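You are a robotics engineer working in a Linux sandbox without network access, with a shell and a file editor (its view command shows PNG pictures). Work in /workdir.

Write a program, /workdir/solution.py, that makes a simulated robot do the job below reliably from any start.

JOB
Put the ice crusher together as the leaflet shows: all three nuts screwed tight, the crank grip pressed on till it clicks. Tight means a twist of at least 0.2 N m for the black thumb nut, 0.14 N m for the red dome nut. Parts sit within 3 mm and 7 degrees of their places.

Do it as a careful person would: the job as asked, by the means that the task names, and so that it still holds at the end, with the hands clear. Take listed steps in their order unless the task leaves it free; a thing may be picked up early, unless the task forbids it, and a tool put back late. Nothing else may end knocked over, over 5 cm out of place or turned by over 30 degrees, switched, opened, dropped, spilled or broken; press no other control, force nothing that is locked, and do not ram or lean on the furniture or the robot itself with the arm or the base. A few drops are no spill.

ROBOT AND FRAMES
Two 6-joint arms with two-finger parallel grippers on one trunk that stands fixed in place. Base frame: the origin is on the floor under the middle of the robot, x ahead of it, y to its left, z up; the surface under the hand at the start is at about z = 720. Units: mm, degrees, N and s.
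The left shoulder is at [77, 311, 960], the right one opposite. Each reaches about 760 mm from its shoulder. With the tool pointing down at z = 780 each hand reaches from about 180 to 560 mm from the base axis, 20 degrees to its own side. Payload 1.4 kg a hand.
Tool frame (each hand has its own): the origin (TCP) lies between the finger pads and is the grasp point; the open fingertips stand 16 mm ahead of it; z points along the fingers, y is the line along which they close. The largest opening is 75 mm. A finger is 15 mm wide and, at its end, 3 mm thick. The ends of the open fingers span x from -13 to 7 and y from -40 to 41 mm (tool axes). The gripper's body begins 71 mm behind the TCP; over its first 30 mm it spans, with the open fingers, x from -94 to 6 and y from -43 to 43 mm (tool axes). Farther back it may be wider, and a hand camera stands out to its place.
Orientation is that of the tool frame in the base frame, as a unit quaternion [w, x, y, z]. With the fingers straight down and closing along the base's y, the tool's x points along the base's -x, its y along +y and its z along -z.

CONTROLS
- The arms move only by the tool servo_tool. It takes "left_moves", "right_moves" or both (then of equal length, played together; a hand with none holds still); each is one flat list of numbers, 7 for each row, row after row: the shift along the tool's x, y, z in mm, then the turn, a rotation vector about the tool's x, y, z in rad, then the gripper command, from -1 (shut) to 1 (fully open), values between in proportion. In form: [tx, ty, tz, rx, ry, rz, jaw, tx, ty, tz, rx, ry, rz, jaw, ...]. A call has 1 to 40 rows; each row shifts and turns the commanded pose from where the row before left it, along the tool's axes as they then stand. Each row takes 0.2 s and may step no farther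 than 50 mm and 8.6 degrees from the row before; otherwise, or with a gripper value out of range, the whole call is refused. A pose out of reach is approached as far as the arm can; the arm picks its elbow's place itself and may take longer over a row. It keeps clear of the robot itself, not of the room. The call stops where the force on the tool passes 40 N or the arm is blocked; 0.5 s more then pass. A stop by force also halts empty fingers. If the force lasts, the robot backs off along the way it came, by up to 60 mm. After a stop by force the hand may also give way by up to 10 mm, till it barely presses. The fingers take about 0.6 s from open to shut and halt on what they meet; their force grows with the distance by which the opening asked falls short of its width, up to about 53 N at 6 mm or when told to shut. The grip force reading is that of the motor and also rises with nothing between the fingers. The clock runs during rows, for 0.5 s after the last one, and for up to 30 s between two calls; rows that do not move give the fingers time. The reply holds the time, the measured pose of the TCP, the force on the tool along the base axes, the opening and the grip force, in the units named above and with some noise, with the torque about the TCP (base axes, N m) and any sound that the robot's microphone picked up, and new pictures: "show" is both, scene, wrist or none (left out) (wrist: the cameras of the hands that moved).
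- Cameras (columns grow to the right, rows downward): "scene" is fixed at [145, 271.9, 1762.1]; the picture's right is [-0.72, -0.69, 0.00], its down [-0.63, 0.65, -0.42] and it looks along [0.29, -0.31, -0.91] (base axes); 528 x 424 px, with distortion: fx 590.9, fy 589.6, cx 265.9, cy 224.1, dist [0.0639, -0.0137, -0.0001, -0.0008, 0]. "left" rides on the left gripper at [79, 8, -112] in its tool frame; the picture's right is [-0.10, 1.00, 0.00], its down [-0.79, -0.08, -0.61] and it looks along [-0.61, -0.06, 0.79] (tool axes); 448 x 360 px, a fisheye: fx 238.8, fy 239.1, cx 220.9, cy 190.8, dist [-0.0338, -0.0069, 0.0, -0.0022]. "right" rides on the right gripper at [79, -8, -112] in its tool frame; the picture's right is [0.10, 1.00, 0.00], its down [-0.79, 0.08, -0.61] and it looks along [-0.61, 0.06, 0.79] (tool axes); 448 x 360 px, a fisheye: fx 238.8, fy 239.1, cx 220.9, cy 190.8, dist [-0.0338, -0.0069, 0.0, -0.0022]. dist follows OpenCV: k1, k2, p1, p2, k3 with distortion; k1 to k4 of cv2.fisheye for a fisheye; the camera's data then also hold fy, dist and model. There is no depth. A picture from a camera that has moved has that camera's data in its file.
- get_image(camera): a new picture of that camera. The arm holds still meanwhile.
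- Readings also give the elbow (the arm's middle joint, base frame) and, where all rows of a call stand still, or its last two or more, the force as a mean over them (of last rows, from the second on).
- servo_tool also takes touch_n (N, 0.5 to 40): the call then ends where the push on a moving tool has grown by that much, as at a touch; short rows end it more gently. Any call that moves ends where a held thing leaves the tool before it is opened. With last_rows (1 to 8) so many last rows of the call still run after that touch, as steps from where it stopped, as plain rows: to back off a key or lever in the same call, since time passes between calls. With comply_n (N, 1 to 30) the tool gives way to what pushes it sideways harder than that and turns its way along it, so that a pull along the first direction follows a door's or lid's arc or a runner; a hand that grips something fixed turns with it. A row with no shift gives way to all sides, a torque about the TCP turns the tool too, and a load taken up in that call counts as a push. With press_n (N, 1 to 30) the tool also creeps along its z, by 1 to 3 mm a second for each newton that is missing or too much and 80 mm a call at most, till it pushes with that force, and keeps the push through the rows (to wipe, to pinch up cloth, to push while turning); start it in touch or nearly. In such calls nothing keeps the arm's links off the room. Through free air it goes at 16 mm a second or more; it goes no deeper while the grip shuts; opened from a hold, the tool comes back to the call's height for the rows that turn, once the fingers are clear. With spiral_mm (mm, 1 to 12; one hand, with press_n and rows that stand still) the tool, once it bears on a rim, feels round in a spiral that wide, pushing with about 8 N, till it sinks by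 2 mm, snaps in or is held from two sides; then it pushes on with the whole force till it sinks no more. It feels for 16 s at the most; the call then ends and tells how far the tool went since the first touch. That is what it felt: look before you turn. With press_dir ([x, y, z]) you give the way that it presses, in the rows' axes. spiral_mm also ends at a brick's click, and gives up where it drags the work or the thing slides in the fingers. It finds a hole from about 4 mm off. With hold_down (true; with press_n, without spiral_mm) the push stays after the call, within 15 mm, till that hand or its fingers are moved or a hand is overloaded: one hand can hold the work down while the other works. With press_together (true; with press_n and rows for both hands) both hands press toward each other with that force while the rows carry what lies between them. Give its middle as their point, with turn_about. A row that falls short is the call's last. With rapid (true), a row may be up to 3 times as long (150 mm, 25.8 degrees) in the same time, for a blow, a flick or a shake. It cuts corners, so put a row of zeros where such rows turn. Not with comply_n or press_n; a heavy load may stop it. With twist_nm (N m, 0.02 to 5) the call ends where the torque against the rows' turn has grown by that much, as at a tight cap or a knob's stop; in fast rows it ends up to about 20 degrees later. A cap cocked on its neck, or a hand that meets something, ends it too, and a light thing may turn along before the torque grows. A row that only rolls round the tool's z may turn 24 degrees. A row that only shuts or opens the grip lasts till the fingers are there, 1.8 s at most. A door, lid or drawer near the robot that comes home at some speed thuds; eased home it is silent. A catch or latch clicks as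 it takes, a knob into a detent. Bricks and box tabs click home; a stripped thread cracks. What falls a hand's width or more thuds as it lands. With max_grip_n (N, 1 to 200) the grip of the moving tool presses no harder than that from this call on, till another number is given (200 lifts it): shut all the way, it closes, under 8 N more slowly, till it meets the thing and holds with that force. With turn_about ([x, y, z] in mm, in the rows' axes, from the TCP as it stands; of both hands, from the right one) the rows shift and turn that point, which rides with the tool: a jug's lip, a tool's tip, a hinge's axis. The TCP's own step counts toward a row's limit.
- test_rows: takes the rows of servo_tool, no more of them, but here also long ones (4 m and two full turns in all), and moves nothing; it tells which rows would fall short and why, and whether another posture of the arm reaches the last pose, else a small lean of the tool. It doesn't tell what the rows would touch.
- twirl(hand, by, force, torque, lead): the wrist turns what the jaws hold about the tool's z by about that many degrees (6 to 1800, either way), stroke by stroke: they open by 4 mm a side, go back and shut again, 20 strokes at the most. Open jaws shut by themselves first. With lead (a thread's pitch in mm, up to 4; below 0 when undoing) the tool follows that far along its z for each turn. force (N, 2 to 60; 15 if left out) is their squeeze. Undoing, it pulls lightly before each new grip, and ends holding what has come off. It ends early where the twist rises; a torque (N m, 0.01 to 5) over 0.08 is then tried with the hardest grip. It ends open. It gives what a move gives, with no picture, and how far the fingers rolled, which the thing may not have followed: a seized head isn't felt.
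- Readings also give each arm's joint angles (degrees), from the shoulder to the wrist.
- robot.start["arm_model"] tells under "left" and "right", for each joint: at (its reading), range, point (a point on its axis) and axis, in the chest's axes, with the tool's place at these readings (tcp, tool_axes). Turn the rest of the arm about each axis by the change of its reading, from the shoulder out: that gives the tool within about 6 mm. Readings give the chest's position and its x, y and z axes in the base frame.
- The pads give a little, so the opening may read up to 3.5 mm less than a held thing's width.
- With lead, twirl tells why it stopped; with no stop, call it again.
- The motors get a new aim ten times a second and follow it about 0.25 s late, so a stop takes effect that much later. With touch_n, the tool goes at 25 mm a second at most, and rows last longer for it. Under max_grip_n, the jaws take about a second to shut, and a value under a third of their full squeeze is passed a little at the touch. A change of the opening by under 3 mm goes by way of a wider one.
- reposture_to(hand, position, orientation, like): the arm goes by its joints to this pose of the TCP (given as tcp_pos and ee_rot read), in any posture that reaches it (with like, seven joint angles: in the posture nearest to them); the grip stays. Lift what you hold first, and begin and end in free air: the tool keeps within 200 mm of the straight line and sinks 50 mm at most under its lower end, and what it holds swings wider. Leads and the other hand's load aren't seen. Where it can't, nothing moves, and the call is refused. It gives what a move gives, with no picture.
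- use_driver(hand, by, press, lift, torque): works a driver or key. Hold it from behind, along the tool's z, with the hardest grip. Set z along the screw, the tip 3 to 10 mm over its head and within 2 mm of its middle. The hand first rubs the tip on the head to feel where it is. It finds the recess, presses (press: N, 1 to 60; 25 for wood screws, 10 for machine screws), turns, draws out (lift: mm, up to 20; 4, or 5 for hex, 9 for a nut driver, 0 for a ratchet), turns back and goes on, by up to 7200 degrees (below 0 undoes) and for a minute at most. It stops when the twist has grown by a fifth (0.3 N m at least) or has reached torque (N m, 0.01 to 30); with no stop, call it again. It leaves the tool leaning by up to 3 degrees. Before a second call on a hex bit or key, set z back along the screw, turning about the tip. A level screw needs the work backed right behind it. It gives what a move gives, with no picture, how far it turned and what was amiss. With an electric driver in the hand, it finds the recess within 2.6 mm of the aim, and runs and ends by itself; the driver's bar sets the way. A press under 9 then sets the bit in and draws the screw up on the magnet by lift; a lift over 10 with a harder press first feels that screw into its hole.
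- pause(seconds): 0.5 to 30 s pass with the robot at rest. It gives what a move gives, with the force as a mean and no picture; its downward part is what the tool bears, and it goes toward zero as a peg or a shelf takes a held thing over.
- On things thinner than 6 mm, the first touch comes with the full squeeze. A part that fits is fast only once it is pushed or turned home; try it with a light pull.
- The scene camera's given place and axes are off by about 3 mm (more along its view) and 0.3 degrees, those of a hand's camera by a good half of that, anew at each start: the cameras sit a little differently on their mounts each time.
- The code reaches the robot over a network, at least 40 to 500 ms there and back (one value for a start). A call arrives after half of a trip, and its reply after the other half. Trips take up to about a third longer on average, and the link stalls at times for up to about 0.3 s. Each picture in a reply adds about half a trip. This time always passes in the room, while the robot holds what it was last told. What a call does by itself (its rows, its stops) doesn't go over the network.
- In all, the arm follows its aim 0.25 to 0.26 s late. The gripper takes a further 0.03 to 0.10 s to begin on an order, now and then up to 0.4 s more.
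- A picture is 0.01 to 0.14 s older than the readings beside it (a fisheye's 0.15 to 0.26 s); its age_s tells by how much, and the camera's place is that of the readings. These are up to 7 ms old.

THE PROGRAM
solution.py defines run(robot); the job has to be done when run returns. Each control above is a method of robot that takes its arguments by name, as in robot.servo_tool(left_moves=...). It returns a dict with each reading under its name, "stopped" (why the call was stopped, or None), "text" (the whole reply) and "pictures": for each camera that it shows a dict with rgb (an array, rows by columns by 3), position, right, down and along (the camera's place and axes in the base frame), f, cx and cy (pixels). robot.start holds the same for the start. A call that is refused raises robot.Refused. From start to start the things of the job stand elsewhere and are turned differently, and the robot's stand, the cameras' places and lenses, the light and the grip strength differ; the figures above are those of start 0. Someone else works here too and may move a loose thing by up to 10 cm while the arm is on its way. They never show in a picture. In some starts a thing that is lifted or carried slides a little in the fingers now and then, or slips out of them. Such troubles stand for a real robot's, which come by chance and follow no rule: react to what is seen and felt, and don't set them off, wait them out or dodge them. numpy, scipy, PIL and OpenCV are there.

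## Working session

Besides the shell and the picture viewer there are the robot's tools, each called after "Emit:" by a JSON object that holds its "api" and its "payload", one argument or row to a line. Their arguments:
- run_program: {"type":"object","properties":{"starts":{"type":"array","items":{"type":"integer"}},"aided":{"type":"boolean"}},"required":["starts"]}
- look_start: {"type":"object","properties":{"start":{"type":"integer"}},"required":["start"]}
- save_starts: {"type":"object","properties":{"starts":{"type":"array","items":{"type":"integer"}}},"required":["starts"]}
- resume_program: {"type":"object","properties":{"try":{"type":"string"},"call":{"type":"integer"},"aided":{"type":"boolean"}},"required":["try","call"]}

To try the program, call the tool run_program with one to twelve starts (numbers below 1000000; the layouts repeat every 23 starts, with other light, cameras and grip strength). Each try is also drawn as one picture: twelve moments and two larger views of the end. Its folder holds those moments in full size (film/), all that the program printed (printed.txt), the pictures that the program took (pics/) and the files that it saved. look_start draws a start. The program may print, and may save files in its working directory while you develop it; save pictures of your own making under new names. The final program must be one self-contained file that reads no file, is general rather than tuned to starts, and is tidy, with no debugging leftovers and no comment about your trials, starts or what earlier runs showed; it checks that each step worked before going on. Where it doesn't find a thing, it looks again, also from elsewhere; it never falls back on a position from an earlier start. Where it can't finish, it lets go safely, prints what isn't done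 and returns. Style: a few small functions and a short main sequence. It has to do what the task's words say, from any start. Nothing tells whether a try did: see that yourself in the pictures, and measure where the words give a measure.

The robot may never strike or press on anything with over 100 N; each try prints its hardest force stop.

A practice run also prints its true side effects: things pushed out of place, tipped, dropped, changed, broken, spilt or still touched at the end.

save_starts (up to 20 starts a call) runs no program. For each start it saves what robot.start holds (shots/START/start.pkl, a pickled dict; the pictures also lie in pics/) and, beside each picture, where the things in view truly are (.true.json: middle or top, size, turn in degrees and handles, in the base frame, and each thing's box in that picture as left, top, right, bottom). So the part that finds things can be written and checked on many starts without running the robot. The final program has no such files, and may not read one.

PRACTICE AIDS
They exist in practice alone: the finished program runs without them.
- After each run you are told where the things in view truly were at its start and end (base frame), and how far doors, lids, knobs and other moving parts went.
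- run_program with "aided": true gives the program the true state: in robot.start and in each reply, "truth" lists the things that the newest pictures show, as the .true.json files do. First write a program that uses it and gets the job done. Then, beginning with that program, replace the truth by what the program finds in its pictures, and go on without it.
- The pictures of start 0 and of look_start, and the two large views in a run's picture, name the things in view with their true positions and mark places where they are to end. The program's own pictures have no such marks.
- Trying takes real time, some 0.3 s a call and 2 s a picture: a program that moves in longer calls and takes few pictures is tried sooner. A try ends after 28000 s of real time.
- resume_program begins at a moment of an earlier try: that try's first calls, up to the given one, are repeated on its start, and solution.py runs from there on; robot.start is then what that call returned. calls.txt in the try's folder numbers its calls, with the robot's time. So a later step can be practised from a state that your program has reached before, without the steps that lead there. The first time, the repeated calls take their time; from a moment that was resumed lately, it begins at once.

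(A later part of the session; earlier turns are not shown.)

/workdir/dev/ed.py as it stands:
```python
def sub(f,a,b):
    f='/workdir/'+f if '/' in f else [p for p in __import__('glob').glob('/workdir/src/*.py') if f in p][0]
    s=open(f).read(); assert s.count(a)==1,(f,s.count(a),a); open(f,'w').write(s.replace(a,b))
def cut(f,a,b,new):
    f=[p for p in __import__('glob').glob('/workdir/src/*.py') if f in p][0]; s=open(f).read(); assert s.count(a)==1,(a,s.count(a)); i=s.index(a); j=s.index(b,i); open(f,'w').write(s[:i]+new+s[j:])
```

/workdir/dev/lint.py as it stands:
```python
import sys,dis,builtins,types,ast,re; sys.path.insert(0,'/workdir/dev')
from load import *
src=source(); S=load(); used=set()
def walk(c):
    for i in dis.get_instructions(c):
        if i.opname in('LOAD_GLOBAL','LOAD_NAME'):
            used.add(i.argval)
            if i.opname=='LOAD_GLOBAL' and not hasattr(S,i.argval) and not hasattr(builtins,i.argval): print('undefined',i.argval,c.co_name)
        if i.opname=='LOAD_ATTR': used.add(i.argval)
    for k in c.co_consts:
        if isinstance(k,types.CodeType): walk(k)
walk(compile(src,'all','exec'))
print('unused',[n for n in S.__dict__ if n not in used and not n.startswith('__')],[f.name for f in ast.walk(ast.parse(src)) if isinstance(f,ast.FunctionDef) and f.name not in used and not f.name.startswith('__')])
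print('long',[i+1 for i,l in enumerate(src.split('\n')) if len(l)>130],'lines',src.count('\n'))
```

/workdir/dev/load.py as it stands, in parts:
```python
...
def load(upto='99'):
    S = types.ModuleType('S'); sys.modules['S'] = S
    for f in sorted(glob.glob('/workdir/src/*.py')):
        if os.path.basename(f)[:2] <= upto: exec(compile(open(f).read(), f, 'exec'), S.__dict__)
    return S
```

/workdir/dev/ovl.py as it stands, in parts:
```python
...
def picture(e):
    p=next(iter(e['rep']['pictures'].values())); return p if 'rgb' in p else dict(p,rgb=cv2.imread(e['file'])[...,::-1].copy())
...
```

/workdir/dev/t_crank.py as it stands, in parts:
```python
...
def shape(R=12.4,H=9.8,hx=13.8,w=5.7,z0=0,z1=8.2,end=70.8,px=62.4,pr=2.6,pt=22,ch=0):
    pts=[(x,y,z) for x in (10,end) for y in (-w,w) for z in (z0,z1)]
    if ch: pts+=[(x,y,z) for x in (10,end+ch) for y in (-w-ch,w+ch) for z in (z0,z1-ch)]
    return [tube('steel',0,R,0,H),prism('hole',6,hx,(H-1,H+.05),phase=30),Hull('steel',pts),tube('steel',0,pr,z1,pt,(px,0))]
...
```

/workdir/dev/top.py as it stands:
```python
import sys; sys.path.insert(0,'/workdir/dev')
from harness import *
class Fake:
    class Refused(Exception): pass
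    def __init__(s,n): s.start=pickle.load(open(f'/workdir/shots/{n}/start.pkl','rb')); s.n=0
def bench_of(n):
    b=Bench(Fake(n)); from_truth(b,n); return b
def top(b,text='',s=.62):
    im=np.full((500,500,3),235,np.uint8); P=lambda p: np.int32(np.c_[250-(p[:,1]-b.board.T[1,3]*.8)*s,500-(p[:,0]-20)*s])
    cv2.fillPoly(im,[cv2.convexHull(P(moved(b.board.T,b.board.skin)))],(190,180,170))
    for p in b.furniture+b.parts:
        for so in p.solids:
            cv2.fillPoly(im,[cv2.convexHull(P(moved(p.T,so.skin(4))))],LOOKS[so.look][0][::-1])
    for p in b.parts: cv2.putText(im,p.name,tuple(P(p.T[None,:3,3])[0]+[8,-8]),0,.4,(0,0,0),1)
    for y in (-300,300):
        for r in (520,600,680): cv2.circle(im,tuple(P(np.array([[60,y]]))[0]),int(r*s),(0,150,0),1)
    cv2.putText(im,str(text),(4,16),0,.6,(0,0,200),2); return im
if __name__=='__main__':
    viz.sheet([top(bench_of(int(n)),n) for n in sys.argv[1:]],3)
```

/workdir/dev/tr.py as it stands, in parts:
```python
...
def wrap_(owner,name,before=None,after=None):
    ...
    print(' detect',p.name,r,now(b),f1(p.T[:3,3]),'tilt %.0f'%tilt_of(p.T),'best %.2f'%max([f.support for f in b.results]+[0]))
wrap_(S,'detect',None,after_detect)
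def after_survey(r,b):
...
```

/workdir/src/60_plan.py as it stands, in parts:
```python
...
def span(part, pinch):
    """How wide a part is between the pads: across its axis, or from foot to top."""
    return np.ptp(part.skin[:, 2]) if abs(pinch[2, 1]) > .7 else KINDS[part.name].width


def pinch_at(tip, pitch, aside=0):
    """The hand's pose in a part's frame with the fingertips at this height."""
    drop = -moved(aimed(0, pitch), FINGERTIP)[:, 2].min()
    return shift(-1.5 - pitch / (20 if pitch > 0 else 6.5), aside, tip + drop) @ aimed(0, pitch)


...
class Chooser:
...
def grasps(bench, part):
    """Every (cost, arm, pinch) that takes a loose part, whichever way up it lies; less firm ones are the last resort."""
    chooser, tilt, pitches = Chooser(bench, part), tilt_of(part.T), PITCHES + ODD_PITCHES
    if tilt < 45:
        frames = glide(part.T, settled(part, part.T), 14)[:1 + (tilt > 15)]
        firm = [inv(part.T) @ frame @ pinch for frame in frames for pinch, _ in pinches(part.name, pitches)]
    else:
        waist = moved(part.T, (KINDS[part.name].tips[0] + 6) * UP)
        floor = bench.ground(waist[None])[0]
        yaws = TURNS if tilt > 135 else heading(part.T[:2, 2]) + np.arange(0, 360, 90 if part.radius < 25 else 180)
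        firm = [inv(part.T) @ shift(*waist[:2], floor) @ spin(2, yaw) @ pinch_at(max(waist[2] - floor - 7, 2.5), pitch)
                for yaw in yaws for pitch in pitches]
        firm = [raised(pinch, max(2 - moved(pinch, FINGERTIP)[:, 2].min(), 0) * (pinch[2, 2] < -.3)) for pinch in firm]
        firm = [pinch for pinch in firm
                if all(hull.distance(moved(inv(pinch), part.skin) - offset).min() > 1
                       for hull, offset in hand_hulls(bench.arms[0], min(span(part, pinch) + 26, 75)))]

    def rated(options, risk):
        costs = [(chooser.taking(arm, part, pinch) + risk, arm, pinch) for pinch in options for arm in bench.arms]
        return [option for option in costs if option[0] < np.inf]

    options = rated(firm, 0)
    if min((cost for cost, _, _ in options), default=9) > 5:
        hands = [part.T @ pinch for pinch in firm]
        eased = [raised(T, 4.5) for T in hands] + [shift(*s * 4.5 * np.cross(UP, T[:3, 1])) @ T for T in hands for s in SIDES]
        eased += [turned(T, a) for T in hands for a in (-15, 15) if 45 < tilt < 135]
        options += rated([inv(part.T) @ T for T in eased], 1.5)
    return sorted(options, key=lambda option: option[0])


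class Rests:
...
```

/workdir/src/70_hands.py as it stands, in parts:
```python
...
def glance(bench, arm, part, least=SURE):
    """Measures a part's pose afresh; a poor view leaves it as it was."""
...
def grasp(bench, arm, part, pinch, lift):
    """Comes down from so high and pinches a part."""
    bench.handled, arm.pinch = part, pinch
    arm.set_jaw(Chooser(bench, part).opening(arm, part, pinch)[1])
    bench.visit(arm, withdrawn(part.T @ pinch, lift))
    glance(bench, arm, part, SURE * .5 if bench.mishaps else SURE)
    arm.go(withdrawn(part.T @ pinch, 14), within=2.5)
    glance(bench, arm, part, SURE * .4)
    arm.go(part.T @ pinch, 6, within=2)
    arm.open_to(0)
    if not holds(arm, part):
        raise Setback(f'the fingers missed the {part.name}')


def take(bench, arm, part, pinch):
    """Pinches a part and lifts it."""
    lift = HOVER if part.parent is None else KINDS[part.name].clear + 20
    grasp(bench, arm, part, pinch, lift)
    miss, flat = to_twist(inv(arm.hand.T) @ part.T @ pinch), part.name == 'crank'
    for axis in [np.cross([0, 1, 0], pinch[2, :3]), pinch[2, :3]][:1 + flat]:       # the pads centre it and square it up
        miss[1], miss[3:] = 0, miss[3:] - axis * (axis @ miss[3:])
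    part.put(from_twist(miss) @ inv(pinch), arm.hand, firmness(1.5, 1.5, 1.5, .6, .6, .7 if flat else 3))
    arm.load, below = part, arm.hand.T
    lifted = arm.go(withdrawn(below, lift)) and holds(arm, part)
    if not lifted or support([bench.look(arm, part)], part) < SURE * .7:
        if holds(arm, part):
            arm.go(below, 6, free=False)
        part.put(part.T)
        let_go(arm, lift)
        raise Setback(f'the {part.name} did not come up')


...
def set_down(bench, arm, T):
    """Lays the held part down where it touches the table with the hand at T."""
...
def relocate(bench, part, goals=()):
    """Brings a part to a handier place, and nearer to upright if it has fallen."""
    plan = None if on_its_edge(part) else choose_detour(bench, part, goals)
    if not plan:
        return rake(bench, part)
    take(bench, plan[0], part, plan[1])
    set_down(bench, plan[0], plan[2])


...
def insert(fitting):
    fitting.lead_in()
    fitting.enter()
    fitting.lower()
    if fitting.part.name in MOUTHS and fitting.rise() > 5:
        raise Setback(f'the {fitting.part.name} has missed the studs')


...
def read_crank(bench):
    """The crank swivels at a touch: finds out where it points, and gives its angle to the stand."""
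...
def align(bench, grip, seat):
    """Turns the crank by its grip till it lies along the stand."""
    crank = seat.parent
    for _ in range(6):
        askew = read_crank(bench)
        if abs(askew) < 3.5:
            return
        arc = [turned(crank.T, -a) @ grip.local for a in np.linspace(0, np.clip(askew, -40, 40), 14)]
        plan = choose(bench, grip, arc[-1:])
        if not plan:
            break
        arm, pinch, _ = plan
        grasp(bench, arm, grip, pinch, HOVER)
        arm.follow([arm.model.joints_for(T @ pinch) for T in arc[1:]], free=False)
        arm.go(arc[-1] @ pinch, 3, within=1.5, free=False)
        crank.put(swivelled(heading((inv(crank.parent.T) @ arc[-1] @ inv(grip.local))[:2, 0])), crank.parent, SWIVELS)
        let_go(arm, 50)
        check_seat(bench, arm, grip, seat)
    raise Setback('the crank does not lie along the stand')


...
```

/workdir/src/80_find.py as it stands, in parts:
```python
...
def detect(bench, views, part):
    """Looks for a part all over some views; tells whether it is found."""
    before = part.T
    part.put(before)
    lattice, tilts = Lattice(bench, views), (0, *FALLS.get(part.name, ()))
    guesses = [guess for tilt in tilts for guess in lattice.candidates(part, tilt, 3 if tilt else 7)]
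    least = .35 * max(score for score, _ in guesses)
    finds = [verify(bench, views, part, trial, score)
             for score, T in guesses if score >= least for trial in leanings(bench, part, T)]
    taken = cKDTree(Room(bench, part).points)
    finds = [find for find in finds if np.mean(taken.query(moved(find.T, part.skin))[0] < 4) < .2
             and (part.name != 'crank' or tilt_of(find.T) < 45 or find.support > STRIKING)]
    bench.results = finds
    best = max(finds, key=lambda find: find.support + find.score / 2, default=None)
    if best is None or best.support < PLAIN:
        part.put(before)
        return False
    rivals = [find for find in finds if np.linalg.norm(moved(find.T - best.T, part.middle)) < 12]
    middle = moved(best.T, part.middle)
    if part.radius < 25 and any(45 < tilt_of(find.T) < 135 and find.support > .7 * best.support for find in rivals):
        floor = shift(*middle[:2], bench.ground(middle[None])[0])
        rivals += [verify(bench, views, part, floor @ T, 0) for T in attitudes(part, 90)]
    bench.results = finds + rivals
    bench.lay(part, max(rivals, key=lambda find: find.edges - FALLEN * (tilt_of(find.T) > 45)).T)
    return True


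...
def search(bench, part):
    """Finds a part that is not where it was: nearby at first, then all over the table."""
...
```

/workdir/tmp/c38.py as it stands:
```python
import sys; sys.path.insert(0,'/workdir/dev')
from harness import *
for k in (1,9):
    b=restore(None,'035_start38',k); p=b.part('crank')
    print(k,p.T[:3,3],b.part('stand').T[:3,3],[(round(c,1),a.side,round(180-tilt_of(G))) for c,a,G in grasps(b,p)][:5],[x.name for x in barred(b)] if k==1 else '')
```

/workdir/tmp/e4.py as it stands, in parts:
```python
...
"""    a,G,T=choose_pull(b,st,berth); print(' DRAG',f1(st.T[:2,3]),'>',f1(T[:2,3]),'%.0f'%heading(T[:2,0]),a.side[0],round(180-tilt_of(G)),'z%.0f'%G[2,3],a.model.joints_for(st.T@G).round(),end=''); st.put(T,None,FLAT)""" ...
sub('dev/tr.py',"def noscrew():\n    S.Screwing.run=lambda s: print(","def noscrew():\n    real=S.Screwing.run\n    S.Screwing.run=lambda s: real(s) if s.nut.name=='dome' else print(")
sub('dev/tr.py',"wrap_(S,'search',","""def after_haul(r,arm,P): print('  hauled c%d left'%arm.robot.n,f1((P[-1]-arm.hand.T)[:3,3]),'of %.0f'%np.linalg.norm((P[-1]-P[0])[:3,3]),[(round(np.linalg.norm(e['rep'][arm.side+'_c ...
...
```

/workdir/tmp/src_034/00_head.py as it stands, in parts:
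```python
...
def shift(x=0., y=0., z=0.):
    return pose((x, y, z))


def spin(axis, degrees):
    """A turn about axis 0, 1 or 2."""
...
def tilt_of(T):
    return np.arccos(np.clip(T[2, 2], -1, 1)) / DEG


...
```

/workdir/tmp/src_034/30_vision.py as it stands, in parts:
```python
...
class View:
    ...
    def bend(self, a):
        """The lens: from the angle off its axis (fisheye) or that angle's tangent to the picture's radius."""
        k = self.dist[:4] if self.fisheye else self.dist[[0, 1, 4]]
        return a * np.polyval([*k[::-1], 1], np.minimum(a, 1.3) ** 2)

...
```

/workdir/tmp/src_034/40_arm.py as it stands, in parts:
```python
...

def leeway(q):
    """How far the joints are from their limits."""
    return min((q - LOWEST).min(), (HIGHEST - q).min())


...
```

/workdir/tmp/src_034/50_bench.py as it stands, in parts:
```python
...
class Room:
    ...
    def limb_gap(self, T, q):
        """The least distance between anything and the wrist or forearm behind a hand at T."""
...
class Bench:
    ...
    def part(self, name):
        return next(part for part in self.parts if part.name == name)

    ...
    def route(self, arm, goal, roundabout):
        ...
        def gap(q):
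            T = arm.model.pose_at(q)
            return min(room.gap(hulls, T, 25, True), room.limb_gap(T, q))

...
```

```bash
cd /workdir && cat > tmp/fold.py <<'E'
import sys,glob,pickle,numpy as np
Q=[]
for d in sorted(glob.glob('runs/03[1345]_*/log.pkl')):
    for e in pickle.load(open(d,'rb')):
        if e['call']!='servo_tool': continue
        for s in ('left','right'):
            j=e['rep'][s+'_joint angles']; Q.append((*j,s+' hand out of reach' in e['rep']['text']))
Q=np.unique(np.round(Q),axis=0); m=np.interp(Q[:,4],(10,35,55,82),(166,144,135,130))-Q[:,3]
np.set_printoptions(suppress=True,linewidth=200)
ok=Q[:,7]==0; k=np.argsort(m); k=k[ok[k]][:14]; print(np.c_[Q[k],m[k].round()]); print(np.sort(m[~ok]).round()[:50])
E
python3 tmp/fold.py
```

```text
[[ 11.  -3.   0. 152.  36. 103. 102.   0.  -8.]
 [ 10.  -2.   0. 151.  36. 103. 102.   0.  -7.]
 [  9.  -8.   0. 150.  38.  73. -79.   0.  -7.]
 [  9.  -4.   0. 152.  32.  74. -79.   0.  -5.]
 [ -5.  -5.   0. 153.  30. 104.  86.   0.  -5.]
 [ -5.  -6.   0. 153.  29. 105.  86.   0.  -4.]
 [ 14.  -2.   0. 153.  27.  76. -76.   0.  -2.]
 [-26. -30.   0. 133.  75.  90.  36.   0.  -2.]
 [ -7. -26.   0. 157.  22.  96.   1.   0.  -2.]
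 [-20. -29.   0. 133.  73.  91.  -2.   0.  -1.]
 [ 10.   6.   0. 154.  25. 103. 102.   0.  -1.]
 [  9.   3.   0. 156.  22.  73. -80.   0.  -1.]
 [  8.   3.   0. 156.  22.  72. -80.   0.  -1.]
 [-19. -29.   0. 132.  74.  90.  -2.   0.  -1.]]
[-3. -2. -2. -2. -2. -2. -2. -2. -2. -1. -1. -1. -1. -1. -1. -1. -1. -1. -0. -0. -0. -0.  0.  0.  0. 22. 25. 27. 27. 28. 30. 41. 42. 46. 49. 49. 49. 50. 63. 64. 64. 66. 67. 67. 69. 70. 70. 71. 71.
 71.]
```

```bash
cd /workdir && cp -r src tmp/src_035 && cat > tmp/e2.py <<'E'
import sys; sys.path.insert(0,'/workdir/dev')
from ed import *
sub('60_',"""    \"\"\"How wide a part is between the pads: across its axis, or from foot to top.\"\"\"
""","""    \"\"\"How wide a part is between the pads: at the crank's pin, from foot to top, or across its axis.\"\"\"
    if part.name == 'crank' and pinch[0, 3] > PIN / 2:
        return 5.2
""")
sub('60_',"""        options += rated([inv(part.T) @ T for T in eased], 1.5)
""","""        options += rated([inv(part.T) @ T for T in eased], 1.5)
        if part.name == 'crank' and tilt < 15:
            options += rated([shift(PIN) @ spin(2, turn) @ pinch_at(11, pitch) for turn in TURNS for pitch in PITCHES], 4)
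""")
sub('70_',"part.T @ pinch), part.name == 'crank'\n","part.T @ pinch), part.name == 'crank' and pinch[0, 3] < PIN / 2\n")
sub('70_',"""    take(bench, plan[0], part, plan[1])
    set_down(bench, plan[0], plan[2])
""","""    fallen = tilt_of(part.T) > 45
    take(bench, plan[0], part, plan[1])
    set_down(bench, plan[0], plan[2])
    if fallen:
        search(bench, part)
""")
sub('70_',"""    for _ in range(6):
        askew = read_crank(bench)
        if abs(askew) < 3.5:""","""    for slack in (2.5, 2.5, 3, 3.5, 4, 4.5):
        askew = read_crank(bench)
        if abs(askew) < slack:""")
sub('40_',"""def leeway(q):
    \"\"\"How far the joints are from their limits.\"\"\"
    return min((q - LOWEST).min(), (HIGHEST - q).min())
""","""def fold_left(q):
    \"\"\"How much farther the elbow may bend before the hand meets its own arm.\"\"\"
    return np.interp(q[3], (0, 35, 55, 82), (174, 143, 134, 129)) + abs(q[5]) / 8 - q[2]


def leeway(q):
    \"\"\"How far the joints are from their limits.\"\"\"
    return min((q - LOWEST).min(), (HIGHEST - q).min(), fold_left(q))
""")
sub('50_',"room.limb_gap(T, q))","room.limb_gap(T, q), 8 * fold_left(q))")
E
python3 tmp/e2.py && python3 dev/lint.py && python3 tmp/c38.py; sed -n 30,60p dev/plan.py; grep -B3 -A8 "rotor is not" runs/035_start32/dev.txt | grep -v look_over | cut -c1-150
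```

```text
unused [] ['rated', 'free']
long [] lines 2173
1 [408.81 -12.99 729.  ] [486.36   7.23 729.06] [(np.float64(5.2), 'right', 30), (np.float64(5.3), 'right', 42), (np.float64(5.3), 'right', 52), (np.float64(5.3), 'left', 15), (np.float64(5.4), 'left', 30)] []
9 [408.81 -12.99 729.  ] [486.44   4.94 729.29] [(np.float64(5.3), 'right', 52), (np.float64(5.5), 'left', 42), (np.float64(5.5), 'left', 52), (np.float64(5.6), 'right', 30), (np.float64(5.6), 'left', 42)] 
            print('/%.0f'%arm.model.joints_for(raised(goal,KINDS[name].entry)@inv(p.local))[2],end=''); arm.load=None
            seat.local=seat.local@spin(2,heading((inv(seat.T)@goal)[:2,0]))
        except Setback as e: print(' !!',e,end='')
        p.put(seat.local,seat.parent,SEATED)
        if name in TIGHT:
            s=choose_strokes(b,p,shift(*seat.T[:3,3])); print(' (%s%.0f %.0f)'%(s[0].side[0],180-tilt_of(s[1]),s[2]-s[3]) if s else ' !!NOSTROKE',end='')
    print(' cpu %.0f'%(time.process_time()-t0))
if __name__=='__main__':
    for n in sys.argv[1:]: go(int(n))
== 4 rotor c163 t352 cpu 46
 take rotor c163 t352 right pitch 42 at [350.4 132.7 729.0] q [ 55.  40. 104.  -9.   4.  -1.]
  look c166 t360 glance r rotor sup 0.09 d[0.5 -2.4 -0.0 0.0 0.0 0.0] err[2.1 5.1 -0.0] tilt 0/0
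Setback: the rotor is not where it should be.
  look c175 t379 glance l stand sup 0.45 d[0.8 0.2 0.0 0.0 0.0 -0.2] err[2.1 -0.7 -0.4] tilt 0/0
 search rotor c175 t379
 detect rotor True c184 t393 [348.3 130.3 729.0] tilt 0 best 0.45
 take rotor c184 t393 right pitch 52 at [348.3 130.3 729.0] q [ 55.  36. 116. -25.   5.  -0.]
  look c189 t411 glance r rotor sup 0.08 d[1.1 -0.6 -0.0 0.0 0.0 0.0] err[1.8 2.2 -0.0] tilt 0/0
Setback: the rotor is not where it should be.
  look c198 t431 glance l stand sup 0.45 d[0.1 0.1 0.0 0.0 0.0 0.0] err[2.0 -0.8 -0.5] tilt 0/0
 search rotor c198 t431
 detect rotor True c207 t445 [349.4 129.1 729.0] tilt 0 best 0.51
 take rotor c207 t445 right pitch 42 at [349.4 129.1 729.0] q [ 61.  42. 100.  -1. -19.  27.]
  look c212 t463 glance r rotor sup 0.34 d[0.3 2.2 0.0 -0.0 0.0 0.0] err[5.6 1.8 0.0] tilt 0/0
```

```bash
cd /workdir && cat src/10_solids.py src/30_vision.py
```

```text
# ---------------------------------------------------------------- shapes

# How each material looks from above and from the side.
LOOKS = {'wood': ((150, 125, 95), (115, 90, 60)), 'mat': ((76, 87, 95), (115, 88, 55)),
         'red': ((150, 48, 48), (100, 26, 26)), 'blue': ((42, 62, 160), (24, 34, 105)),
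         'white': ((185, 185, 185), (128, 130, 130)), 'black': ((50, 50, 52), (24, 24, 25)),
         'brass': ((150, 112, 30), (95, 68, 16)), 'steel': ((175, 178, 186), (84, 85, 92)),
         'thread': ((175, 178, 186), (135, 137, 143)), 'hole': ((35, 35, 35), (35, 35, 35)),
         'dull': ((95, 96, 103), (84, 85, 92)),
         'hand': ((48, 48, 50), (40, 40, 42)), 'paper': ((165, 162, 160), (150, 148, 146))}


class Lathe:
    """A solid of revolution; its outline (radius, height) runs outward, upward and back."""

    def __init__(self, look, outline, at=(0, 0)):
        self.look, self.at, self.outline = look, np.array([*at, 0.]), np.array(outline, float)
        self.start, self.run = self.outline[:-1], np.diff(self.outline, axis=0)
        self.normal = unit(np.c_[self.run[:, 1], -self.run[:, 0]])

    def hit(self, eye, rays):
        """Distance and surface normal at which each ray from the eye enters."""
        e, (nr, nz) = eye - self.at, self.normal.T
        c, dz = (self.normal * self.start).sum(1) - nz * e[2], nz * rays[:, 2:]
        A = nr ** 2 * (rays[:, :2] ** 2).sum(1, keepdims=True) - dz ** 2
        B = nr ** 2 * (rays[:, :2] @ e[:2])[:, None] + c * dz
        root = np.sqrt(np.maximum(B * B - A * (nr ** 2 * (e[:2] @ e[:2]) - c ** 2), 0))
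        t = (-B - np.where(nr < 0, -root, root)) / (A + 1e-15)
        x, y, z = (e[k] + t * rays[:, k:k + 1] for k in range(3))
        r, z = np.sqrt(x * x + y * y) - self.start[:, 0], z - self.start[:, 1]
        along = (r * self.run[:, 0] + z * self.run[:, 1]) / (self.run ** 2).sum(1)
        t = np.where((along >= 0) & (along <= 1) & (abs(r * nr + z * nz) < .05) & (t > 0), t, np.inf)
        k = np.arange(len(rays)), t.argmin(1)
        return t[k], np.c_[unit(np.c_[x[k], y[k]]) * nr[k[1], None], nz[k[1]]]

    def edges(self, eye, gap):
        """Points and tangents along the rims and the flanks' outlines."""
        points, tangents, e = [], [], eye - self.at
        for r, z in np.unique(self.outline[self.outline[:, 0] > 0], axis=0):
            a = np.linspace(0, 2 * np.pi, int(np.clip(2 * np.pi * r / gap, 8, 90)), endpoint=False)
            points.append(np.c_[r * np.cos(a), r * np.sin(a), 0 * a + z])
            tangents.append(np.c_[-np.sin(a), np.cos(a), 0 * a])
        for (r, z), (dr, dz), (nr, nz) in zip(self.start, self.run, self.normal):
            cos = (r - nz / nr * (e[2] - z)) / np.hypot(*e[:2]) if dz > 0 else 2
            for a in np.arctan2(e[1], e[0]) + np.array([-1, 1]) * np.arccos(cos) if abs(cos) < 1 else ():
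                out = np.array([np.cos(a), np.sin(a), 0])
                s = spaced(np.hypot(dr, dz), gap)
                points.append((r + s * dr) * out + (z + s * dz) * UP)
                tangents.append(0 * s + unit(dr * out + dz * UP))
        return np.vstack(points) + self.at, np.vstack(tangents)

    def skin(self, gap):
        """Points on the surface."""
        rims = np.vstack([self.outline] + [a + spaced(np.hypot(*d), gap) * d for a, d in zip(self.start, self.run)
                                           if np.hypot(*d) > 1.5 * gap])
        turns = [np.linspace(0, 2 * np.pi, int(2 * np.pi * r / gap) + 4, endpoint=False) for r, _ in rims]
        return np.vstack([np.c_[r * np.cos(a), r * np.sin(a), 0 * a + z] for (r, z), a in zip(rims, turns)]) + self.at


class Hull:
    """A convex solid, given by its corners."""

    def __init__(self, look, corners):
        hull = ConvexHull(np.array(corners, float))
        self.look, self.planes = look, np.unique(hull.equations.round(6), axis=0)
        self.corners = hull.points[hull.vertices]
        self.faces, normals = hull.points[hull.simplices], hull.equations[:, :3]
        self.lines = [np.delete(self.faces[i], k, 0) for i, near in enumerate(hull.neighbors)
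                      for k, j in enumerate(near) if j > i and normals[i] @ normals[j] < .995]

    def hit(self, eye, rays):
        slope = rays @ self.planes[:, :3].T + 1e-12
        t = -(self.planes[:, :3] @ eye + self.planes[:, 3]) / slope
        enter, leave = np.where(slope < 0, t, -np.inf), np.where(slope > 0, t, np.inf).min(1)
        first = enter.max(1)
        return np.where((first < leave) & (first > 0), first, np.inf), self.planes[enter.argmax(1), :3]

    def edges(self, eye, gap):
        points = [a + spaced(np.linalg.norm(b - a), gap) * (b - a) for a, b in self.lines]
        return np.vstack(points), np.vstack([0 * p + unit(b - a) for p, (a, b) in zip(points, self.lines)])

    def skin(self, gap):
        points = []
        for face in self.faces:
            n = int(np.linalg.norm(face - face[[1, 2, 0]], axis=1).max() / gap) + 1
            i, j = np.triu_indices(n + 1)
            points.append(np.c_[i, j - i, n - j] / n @ face)
        return thinned(np.vstack([self.corners, *points]), gap)

    def distance(self, points):
        """How far points lie outside (a little less off the corners)."""
        return (points @ self.planes[:, :3].T + self.planes[:, 3]).max(-1)


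def thinned(points, gap):
    return points[np.unique((points / gap).round(), axis=0, return_index=True)[1]]


def spaced(length, gap):
    n = int(np.clip(length / gap, 1, 60))
    return (np.arange(n)[:, None] + .5) / n


def box(look, x, y, z):
    return Hull(look, list(itertools.product(x, y, z)))


def prism(look, sides, across, z, at=(0, 0), phase=0):
    """A regular prism, so much across its flats, with a corner at the angle phase."""
    a, r = (np.arange(sides) * 360 / sides + phase) * DEG, across / 2 / np.cos(np.pi / sides)
    return Hull(look, [(at[0] + r * np.cos(t), at[1] + r * np.sin(t), h) for t in a for h in z])


def tube(look, inner, outer, low, high, at=(0, 0)):
    bore = [(inner, low)] if inner else []
    return Lathe(look, [(inner, low), (outer, low), (outer, high), (inner, high)] + bore, at)


class Body:
    """A frame, maybe with a shape, that hangs from a parent; belief and info are the prior on its local pose."""

    def __init__(self, name, solids=(), local=np.eye(4), parent=None, info=None, gap=4):
        self.name = name
        self.reshape(solids, gap)
        self.put(local, parent, info)

    def reshape(self, solids, gap=7):
        self.solids = list(solids)
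        self.skin = np.vstack([s.skin(gap) for s in solids] or [np.zeros((1, 3))])
        self.middle = (self.skin.min(0) + self.skin.max(0)) / 2
        self.radius = np.linalg.norm(self.skin - self.middle, axis=1).max() + 4

    def put(self, local, parent=None, info=None):
        self.local, self.belief, self.parent, self.info = local, local, parent, info

    @property
    def T(self):
        return self.local if self.parent is None else self.parent.T @ self.local

    def chain(self):
        return [self] + (self.parent.chain() if self.parent else [])


def cast(bodies, eye, rays):
    """What the rays meet: distance, index of the body (-1 for none) and the colour to expect."""
    depth, index = np.full(len(rays), np.inf), np.full(len(rays), -1)
    colour = np.tile(np.array(LOOKS['wood'][0], float), (len(rays), 1))
    for i, body in enumerate(bodies):
        T = body.T
        centre = moved(T, body.middle) - eye
        near = np.flatnonzero(centre @ centre - np.maximum(rays @ centre, 0) ** 2 < body.radius ** 2)
        for solid in body.solids if len(near) else ():
            t, normal = solid.hit(moved(inv(T), eye), rays[near] @ T[:3, :3])
            first = t < depth[near]
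            top, side = np.array(LOOKS[solid.look], float)
            depth[near[first]], index[near[first]] = t[first], i
            colour[near[first]] = side + np.clip(normal[first] @ T[2, :3], 0, 1)[:, None] * (top - side)
    return depth, index, colour


# ---------------------------------------------------------------- fitting models to pictures

# Each material's log of red over green, of blue over green and of brightness; and their spreads.
TINTS = {'mat': (-.11, .05, 4.5, .035, .035, .25), 'wood': (.17, -.27, 4.9, .045, .05, .35),
         'red': (.9, -.03, 4.1, .25, .1, .5), 'blue': (-.5, .85, 4.2, .3, .25, .5),
         'brass': (.2, -.75, 4.2, .12, .22, .4), 'white': (0, -.02, 5.2, .04, .04, .2),
         'black': (0, 0, 3.7, .09, .11, .28), 'steel': (.04, -.02, 4.6, .11, .1, .35)}
TINTS['dull'] = TINTS['steel']


def materials(rgb):
    """For each material a map of the log of its likelihood."""
    r, g, b = np.log(rgb + 10).transpose(2, 0, 1)
    tint = np.dstack([r - g, b - g, (r + g + b) / 3])
    like = {look: np.exp(-.5 * (((tint - t[:3]) / t[3:]) ** 2).sum(2)) for look, t in TINTS.items()}
    rival = {look: .1 + 2 * (like['mat'] + like['wood']) * (look not in ('mat', 'wood')) for look in TINTS}
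    return {look: np.float32(np.log(like[look] / (like[look] + rival[look]) + .05)) for look in TINTS}


def camera_pose(picture):
    u, _, v = np.linalg.svd(np.c_[picture['right'], picture['down'], picture['along']])
    return pose(picture['position'], u @ v)


class View:
    """A picture, the Body that took it and the bodies that may be seen in it."""

    def __init__(self, picture, camera, bodies=()):
        self.camera, self.bodies = camera, list(bodies)
        self.focal, self.centre = np.array([picture['f'], picture['fy']]), np.array([picture['cx'], picture['cy']])
        self.dist, self.fisheye = np.array(picture['dist']), picture['model'] == 'fisheye'
        rgb = np.asarray(picture['rgb'], np.float32)
        lit = ndimage.binary_fill_holes(cv2.blur(rgb.max(2), (3, 3)) > 9) if self.fisheye else np.ones(rgb.shape[:2])
        self.usable = cv2.erode(np.uint8(lit), np.ones((7, 7)), borderValue=0) > 0
        self.rgb = rgb * np.float32(90 / np.median(rgb.mean(2)[self.usable]))
        self.soft = cv2.GaussianBlur(self.rgb, (0, 0), 1.2)

    def bend(self, a):
        """The lens: from the angle off its axis (fisheye) or that angle's tangent to the picture's radius."""
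        k = self.dist[:4] if self.fisheye else self.dist[[0, 1, 4]]
        return a * np.polyval([*k[::-1], 1], np.minimum(a, 1.3) ** 2)

    def project(self, points):
        X = moved(inv(self.camera.T), points)
        r = np.hypot(X[..., 0], X[..., 1]) + 1e-9
        a = np.arctan2(r, X[..., 2]) if self.fisheye else r / np.maximum(X[..., 2], 1)
        return X[..., :2] * (self.bend(a) / r)[..., None] * self.focal + self.centre

    def rays(self, pixels):
        xy = (pixels - self.centre) / self.focal
        a = r = np.linalg.norm(xy, axis=-1, keepdims=True) + 1e-9
        for _ in range(6):
            a = a * r / self.bend(a)
        a = a if self.fisheye else np.arctan(a)
        return np.concatenate([xy / r * np.sin(a), np.cos(a)], -1) @ self.camera.T[:3, :3].T

    def holds(self, pixels):
        return lookup(np.float32(self.usable), pixels) > .5

    def covered(self, bodies, margin):
        """The pixels that these bodies cover, or come so near to."""
        pixels = np.indices(self.usable.shape)[::-1, 1::3, 1::3].transpose(1, 2, 0)
        hit = cast(bodies, self.camera.T[:3, 3], self.rays(pixels.reshape(-1, 2)))[1] >= 0
        hit = cv2.resize(np.uint8(hit).reshape(pixels.shape[:2]), self.usable.shape[::-1])
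        return ndimage.maximum_filter(hit, 2 * margin + 1) > 0

    def freeze(self, arm, chest):
        """Makes the view independent of the hand's later moves, and blanks out the robot; its fingers tell what grey is."""
        grey = np.median(self.rgb[self.usable & self.covered(arm.fingers, 0)], axis=0)
        self.materials = materials(cv2.GaussianBlur(self.rgb, (0, 0), .7) * grey.mean() / grey)
        self.usable &= ~self.covered([*arm.fingers, arm.palm, chest], 6)
        self.camera = Body('camera', local=arm.camera.local, parent=copy.copy(arm.hand))
        return self

    def slopes(self, points):
        """Pixels per mm of each point's shift along the base axes."""
        return (self.project(points[:, None] + .01 * np.eye(3)) - self.project(points)[:, None]).swapaxes(1, 2) / .01


def lookup(image, pixels):
    """The image's values at pixels of any shape."""
    flat = np.float32(pixels).reshape(-1, 2)
    if not len(flat):
        return np.zeros(pixels.shape[:-1] + image.shape[2:])
    padded = np.pad(flat, ((0, -len(flat) % 512), (0, 0))).reshape(-1, 512, 2)
    values = cv2.remap(image, padded, None, cv2.INTER_LINEAR).reshape(-1, *image.shape[2:])
    return values[:len(flat)].reshape(pixels.shape[:-1] + image.shape[2:])


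class Outline:
    """The points of some bodies at which a view should show a step in colour."""

    def __init__(self, view, bodies, gap=3.5):
        self.view, self.bodies = view, bodies
        eye, points, tangents, owner = view.camera.T[:3, 3], [], [], []
        for i, body in enumerate(bodies):
            T = body.T
            spacing = gap * max(np.linalg.norm(moved(T, body.middle) - eye), 110) / view.focal[0]
            for solid in body.solids:
                p, t = solid.edges(moved(inv(T), eye), spacing)
                points.append(moved(T, p))
                tangents.append(t @ T[:3, :3].T)
                owner.append(np.full(len(p), i))
        points, tangents, owner = np.vstack(points), np.vstack(tangents), np.concatenate(owner)
        pixels = view.project(points)
        inside = view.holds(pixels)
        points, tangents, owner, pixels = points[inside], tangents[inside], owner[inside], pixels[inside]
        normals = unit(view.project(points + .1 * tangents) - pixels)[:, ::-1] * [1, -1]
        scene = list(bodies) + [b for b in view.bodies if b not in bodies]
        depth, index, colour = cast(scene, eye, view.rays(np.vstack([pixels + .5 * normals, pixels - .5 * normals])))
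        n, reach = len(points), np.linalg.norm(points - eye, axis=1)
        gone = depth.reshape(2, n) - reach
        touches = (index.reshape(2, n) == owner) & (gone < 8)
        hidden = (gone < -np.where(index.reshape(2, n) == owner, 7, 1.5)).any(0)
        keep = touches.any(0) & ~hidden & (np.linalg.norm(colour[:n] - colour[n:], axis=1) > 18)
        self.points, self.pixels, self.normals, self.owner = points[keep], pixels[keep], normals[keep], owner[keep]
        self.colours = colour.reshape(2, n, 3)[:, keep]
        self.local = self.points.copy()
        for i, body in enumerate(bodies):
            self.local[self.owner == i] = moved(inv(body.T), self.points[self.owner == i])

    def search(self, reach):
        """Finds the steps in colour of the expected kind within reach pixels across each point."""
        s = np.arange(-reach - 1.5, reach + 1.6, .5)
        line = self.pixels[:, None] + s[:, None] * self.normals[:, None]
        aside = self.normals[:, None, ::-1] * [1, -1]
        rgb = sum(lookup(self.view.rgb, line + k * aside) for k in (-1, 0, 1)) / 3
        rise, step = (rgb[:, 4:] - rgb[:, :-4]), (self.colours[0] - self.colours[1])[:, None]
        along = (rise * unit(step)).sum(2)
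        astray = np.sqrt(np.maximum((rise ** 2).sum(2) - along ** 2, 0))
        before, peak, after = along[:, :-2], along[:, 1:-1], along[:, 2:]
        worth = np.clip((peak - .6 * astray[:, 1:-1] - 3) / (.3 * np.linalg.norm(step, axis=2) + 8), 0, 1)
        worth *= (peak > before) & (peak >= after) & self.view.holds(line[:, 3:-3])
        offset = s[3:-3] + .25 * (before - after) / np.minimum(before - 2 * peak + after, -1e-6) * (worth > 0)
        best = np.argsort(-worth * np.exp(-.5 * (offset / reach) ** 2), axis=1)[:, :4]
        self.worth, self.offset = np.take_along_axis(worth, best, 1), np.take_along_axis(offset, best, 1)
        return self

    def misfit(self, sigma):
        """For each point: how far the edge lies across it (pixels), and how sure that is."""
        for i, body in enumerate(self.bodies):
            self.points[self.owner == i] = moved(body.T, self.local[self.owner == i])
        gap = self.offset - ((self.view.project(self.points) - self.pixels) * self.normals).sum(1, keepdims=True)
        weight = self.worth * np.exp(-.5 * (gap / sigma) ** 2)
        total = weight.sum(1)
        return (weight * gap).sum(1) / (total + 1e-9), total / (total + .25) * self.worth.max(1, initial=0)

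    def flow(self, free):
        """Pixels that each point moves for each mm and degree of each free body's pose."""
        slope = self.view.slopes(self.points)
        J, seer = np.zeros((len(slope), 2, 6 * len(free))), self.view.camera.chain()
        for k, body in enumerate(free):
            sign = np.array([body in b.chain() for b in self.bodies])[self.owner] - 1. * (body in seer)
            if sign.any():
                T = body.T
                lever = np.cross(self.points[:, None] - T[:3, 3], slope) * DEG
                J[..., 6 * k:6 * k + 6] = sign[:, None, None] * np.dstack([slope @ T[:3, :3], lever @ T[:3, :3]])
        return J

    def likeness(self, pixels, pick=slice(None)):
        """How well the picture shows the picked points' steps in colour at other pixels (0 to 1), coarsely."""
        rise = lookup(self.view.soft, pixels + 2 * self.normals[pick]) - lookup(self.view.soft, pixels - 2 * self.normals[pick])
        step = np.float32(self.colours[0, pick] - self.colours[1, pick])
        along = np.einsum('...ij,ij->...i', rise, unit(step))
        astray = np.sqrt(np.maximum(np.einsum('...j,...j->...', rise, rise) - along ** 2, 0))
        return np.clip((along - .6 * astray) / (.5 * np.linalg.norm(step, axis=1) + 10), 0, 1)


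def sweep(views, body, targets=None):
    """Tries poses all over a body's prior and leaves it at the best: the start for a fit from far off."""
    outlines = [Outline(v, [b for b in v.bodies if b.solids and (targets is None or b in targets)], 5) for v in views]
    spread = np.linalg.cholesky(np.linalg.inv(body.info))
    picks = [slice(0, None, len(o.points) // 300 + 1) for o in outlines]
    flows = [o.flow([body])[pick] @ spread for o, pick in zip(outlines, picks)]
    stack = np.vstack(flows).reshape(-1, 6)
    if len(stack) < 20:
        return
    _, sizes, ways = np.linalg.svd(stack / np.sqrt(len(stack) / 2), full_matrices=False)
    steps = [np.linspace(-2.7, 2.7, 2 * int(min(size * 1.1, 10)) + 1) * (size * 1.1 >= 1) for size in sizes[:4]]
    tries = np.array(list(itertools.product(*steps)))
    tries = tries[np.linalg.norm(tries, axis=1) < 3.2] @ ways[:4]
    score = sum(o.likeness(o.pixels[pick] + np.einsum('nij,kj->kni', flow, tries), pick).sum(1)
                for o, pick, flow in zip(outlines, picks, flows))
    body.local = body.local @ from_twist(spread @ tries[np.argmax(score * (1 - .015 * (tries ** 2).sum(1)))])


def fit(views, free, targets=None, reaches=(6, 3)):
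    """Moves the free bodies till the targets' outlines lie on the pictures' edges; gives the information gained."""
    for reach in reaches:
        seen = [(v, [b for b in v.bodies if b.solids and (targets is None or b in targets)]) for v in views]
        outlines = [Outline(view, bodies).search(reach) for view, bodies in seen if bodies]
        slopes = [np.einsum('ni,nij->nj', o.normals, o.flow(free)) for o in outlines]
        for sigma in np.geomspace(reach / 2, max(reach / 5, .7), 6):
            H, g = np.zeros((6 * len(free),) * 2), np.zeros(6 * len(free))
            for outline, J in zip(outlines, slopes):
                gap, weight = outline.misfit(sigma)
                weight = weight / (1 + .3 * sigma ** 2)
                H, g = H + J.T * weight @ J, g + J.T @ (weight * gap)
            gained = H.copy()
            for k, body in enumerate(free):
                own = slice(6 * k, 6 * k + 6)
                H[own, own] += body.info
                g[own] -= body.info @ to_twist(inv(body.belief) @ body.local)
            for body, step in zip(free, np.linalg.solve(H, g).reshape(-1, 6)):
                body.local = body.local @ from_twist(step)
    return gained


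def evidence(views, *bodies):
    """For each point of the bodies' expected edges: how surely a view shows it."""
    return np.concatenate([Outline(view, bodies).search(2).misfit(.8)[1] for view in views] + [[]])


def support(views, *bodies):
    """The share of the bodies' expected edges that the views show; a few points count for little."""
    sure = evidence(views, *bodies)
    return sure.sum() / (.8 * len(sure) + 5)
```

```bash
cd /workdir && grep -n "'scene'\|reshape(s\|\.reshape(SH" src/*.py; cat > tmp/e3.py <<'E'
import sys; sys.path.insert(0,'/workdir/dev')
from ed import *
sub('70_',"""    bench.handled, arm.pinch = part, pinch
""","""    bench.handled, arm.pinch, least = part, pinch, SURE / (1 + len(bench.mishaps) / 2)
""")
sub('70_',"glance(bench, arm, part, SURE * .5 if bench.mishaps else SURE)","glance(bench, arm, part, least)")
sub('70_',"glance(bench, arm, part, SURE * .4)","glance(bench, arm, part, least * .4)")
sub('10_',"""        self.name = name
        self.reshape(solids, gap)
        self.put(local, parent, info)

    def reshape(self, solids, gap=7):
        self.solids = list(solids)
""","""        self.name, self.solids = name, list(solids)
""")
sub('10_',"""axis=1).max() + 4

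    def put""","""axis=1).max() + 4
        self.put(local, parent, info)

    def put""")
sub('30_','"""A picture, the Body that took it','"""A hand camera\'s picture, the Body that took it')
sub('30_',"""        self.dist, self.fisheye = np.array(picture['dist']), picture['model'] == 'fisheye'
        rgb = np.asarray(picture['rgb'], np.float32)
        lit = ndimage.binary_fill_holes(cv2.blur(rgb.max(2), (3, 3)) > 9) if self.fisheye else np.ones(rgb.shape[:2])
""","""        self.dist, rgb = np.array(picture['dist'][:4]), np.asarray(picture['rgb'], np.float32)
        lit = ndimage.binary_fill_holes(cv2.blur(rgb.max(2), (3, 3)) > 9)
""")
sub('30_',"""        \"\"\"The lens: from the angle off its axis (fisheye) or that angle's tangent to the picture's radius.\"\"\"
        k = self.dist[:4] if self.fisheye else self.dist[[0, 1, 4]]
        return a * np.polyval([*k[::-1], 1],""","""        \"\"\"The fisheye lens: from the angle off its axis to the picture's radius.\"\"\"
        return a * np.polyval([*self.dist[::-1], 1],""")
sub('30_',"""        a = np.arctan2(r, X[..., 2]) if self.fisheye else r / np.maximum(X[..., 2], 1)
        return X[..., :2] * (self.bend(a) / r)""","""        return X[..., :2] * (self.bend(np.arctan2(r, X[..., 2])) / r)""")
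sub('30_',"""        a = a if self.fisheye else np.arctan(a)
""","")
sub('80_',"    bench.results = finds\n","")
sub('80_',"    bench.results = finds + rivals\n","")
sub('dev/tr.py',"""SC={}
""","""SC={}
def after_verify(r,b,*a): b.results.append(r)
wrap_(S,'verify',None,after_verify)
""")
sub('dev/tr.py',"wrap_(S,'detect',None,after_detect)","wrap_(S,'detect',lambda b,*a: setattr(b,'results',[]),after_detect)")
E
python3 tmp/e3.py && python3 dev/lint.py; python3 - <<'E'
import pickle,glob
print({(c,pickle.load(open(f,'rb'))['pictures'][c].get('model')) for f in glob.glob('/workdir/shots/*/start.pkl') for c in ('left','right')})
E
(python3 dev/plan.py 8 4 22 3 > tmp/p1.txt 2>&1 &  python3 dev/plan.py 6 20 15 17 > tmp/p2.txt 2>&1; wait); cat tmp/p1.txt tmp/p2.txt | cut -c1-900
```

```text
src/10_solids.py:124:        self.reshape(solids, gap)
src/10_solids.py:127:    def reshape(self, solids, gap=7):
src/80_find.py:28:        self.floor[..., 2] = bench.ground(self.floor.reshape(-1, 3)).reshape(self.floor.shape[:2])
unused [] ['rated', 'free']
long [] lines 2163
{('right', 'fisheye'), ('left', 'fisheye')}
== 8 cup:r30 J3 65/119 housing:l52 J3 70/77 bush:r42 J3 73/114 ring:l42 J3 133/79 rotor:r30 J3 128/89 hopper:r15 J3 148/85 nut:r15 J3 130/110 (r15 200) nut:r28 J3 103 DOWN [288 -58 729] tilt 0 nut:r30 J3 141/88 (r15 135) lid:r28 J3 108 DOWN [254 -61 729] tilt 0 lid:r15 J3 130/80 crank:l52 J3 126/55 dome:r30 J3 128/98 (r30 140) grip:r30 J3 84/77 cpu 21
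== 4 rotor:l15 J3 94 DOWN [295 14 729] tilt 0 crank:l42 J3 137 DOWN [303 64 729] tilt 0 DRAG [501 22] > [477 40] 86 l 30 z86 [-22.  44.  84.  23.  -8.  14.] DRAG [477 40] > [449 65] 102 l 30 z86 [-22.  33. 103.  14.  -6.  10.] DRAG [449 65] > [432 64] -90 r 30 z86 [35. 40. 91. 19.  4. -6.] cup:l15 J3 144/88 housing:l15 J3 110/71 bush:l30 J3 84/89 ring:l28 J3 129 DOWN [295 222 729] tilt 0 ring:r42 J3 84/94 rotor:l30 J3 129/75 hopper:r30 J3 117/71 nut:l117 J3 91 DOWN [273 -19 741] tilt 90Traceback (most recent call last):
  File "/workdir/dev/plan.py", line 38, in <module>
    for n in sys.argv[1:]: go(int(n))
                           ~~^^^^^^^^
  File "/workdir/dev/plan.py", line 29, in go
    arm,goal=S.fetch(b,p,[pose(seat.T[:3,3],b.part('stand').T[:3,:3])@spin(2,a) for a in turns])
             ~~~~~~~^^^^^^^^^^^^^^^^^^^^^^^^^^^^^^^^^^^^^^^^^^^^^^^^^^^^^^^^^^^^^^^^^^^^^^^^^^^^
  File "/workdir/src/70_hands.py", line 136, in fetch
    relocate(bench, part, goals)
    ~~~~~~~~^^^^^^^^^^^^^^^^^^^^
  File "/workdir/src/70_hands.py", line 114, in relocate
    search(bench, part)
    ~~~~~~^^^^^^^^^^^^^
  File "/workdir/src/80_find.py", line 185, in search
    views += look_over(bench, all_over(bench) if attempt % 2 else around, attempt // 2)
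             ~~~~~~~~~^^^^^^^^^^^^^^^^^^^^^^^^^^^^^^^^^^^^^^^^^^^^^^^^^^^^^^^^^^^^^^^^^
  File "/workdir/src/80_find.py", line 163, in look_over
    bench.visit(arm, T)
    ~~~~~~~~~~~^^^^^^^^
  File "/workdir/src/50_bench.py", line 168, in visit
    self.park(self.arms[arm is self.arms[0]])
    ~~~~~~~~~^^^^^^^^^^^^^^^^^^^^^^^^^^^^^^^^
  File "/workdir/src/50_bench.py", line 164, in park
    self.travel(arm, T)
    ~~~~~~~~~~~^^^^^^^^
  File "/workdir/src/50_bench.py", line 152, in travel
    done = arm.follow(self.route(arm, goal, attempt), rest=3)
  File "/workdir/src/40_arm.py", line 157, in follow
    done = self.send(commands + commands[-1:] * rest, **options)
  File "/workdir/src/40_arm.py", line 137, in send
    self.read(self.robot.servo_tool(**{self.side + '_moves': rows[k:k + 40].ravel().tolist()}, **options))
              ^^^^^^^^^^^^^^^^^^^^^
AttributeError: 'Fake' object has no attribute 'servo_tool'
== 6 cup:r15 J3 67/101 housing:r30 J3 58/95 bush:r42 J3 153 DOWN [311 -257 729] tilt 0 bush:r15 J3 145/78 ring:r42 J3 68/126 rotor:r30 J3 70/91 hopper:r30 J3 129/107 nut:r42 J3 132/101 (r15 90) nut:r15 J3 88 DOWN [311 -257 729] tilt 0 nut:r15 J3 145/103 (r15 200) lid:r15 J3 153/82 crank:r15 J3 108/80 dome:r28 J3 128 DOWN [311 -257 729] tilt 0 dome:r15 J3 145/78 (r15 125) grip:r15 J3 72/85 cpu 26
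== 20 cup:r15 J3 73/102 housing:r42 J3 75/100 bush:r30 J3 77/101 ring:r42 J3 74/127 rotor:r42 J3 72/108 hopper:r30 J3 125/107 nut:r30 J3 51/94 (r15 100) nut:r15 J3 79/108 (r15 195) lid:r15 J3 158/84 crank:r15 J3 117/82 dome:r15 J3 140/80 (r15 130) grip:r30 J3 78/85 cpu 11
== 15 crank:l30 J3 97 DOWN [409 -14 729] tilt 0 DRAG [637 32] > [589 48] 148 l 30 z86 [-23.  54.  66.  30.  -1.   2.] DRAG [589 48] > [557 46] -51 r 52 z59 [27. 69. 55.  5.  1. -1.] DRAG [557 46] > [531 37] -72 r 42 z60 [ 26.  61.  64.  14.   8. -10.] DRAG [531 37] > [505 19] -91 r 30 z86 [28. 54. 66. 30.  3. -5.] cup:l30 J3 107/80 housing:l42 J3 88/85 bush:l42 J3 161/81 ring:l42 J3 146/92 rotor:l42 J3 148/72 hopper:r42 J3 69/81 nut:l30 J3 101/85 (l15 110) nut:r52 J3 66/112 (r30 105) lid:l42 J3 76/84 crank:l42 J3 118/77 dome:r42 J3 86/73 (l42 105) grip:l30 J3 143/66 cpu 13
== 17 dome:r28 J3 134 DOWN [308 -291 729] tilt 0 cup:r15 J3 90/106 housing:r42 J3 71/123 bush:r15 J3 89/84 ring:r42 J3 87/130 rotor:r30 J3 83/95 hopper:r15 J3 119/94 nut:r15 J3 85/106 (r15 195) nut:r15 J3 128/82 (r15 95) lid:r15 J3 153/88 crank:r15 J3 126/86 dome:r15 J3 146/84 (r15 140) grip:r15 J3 157/68 cpu 16
```

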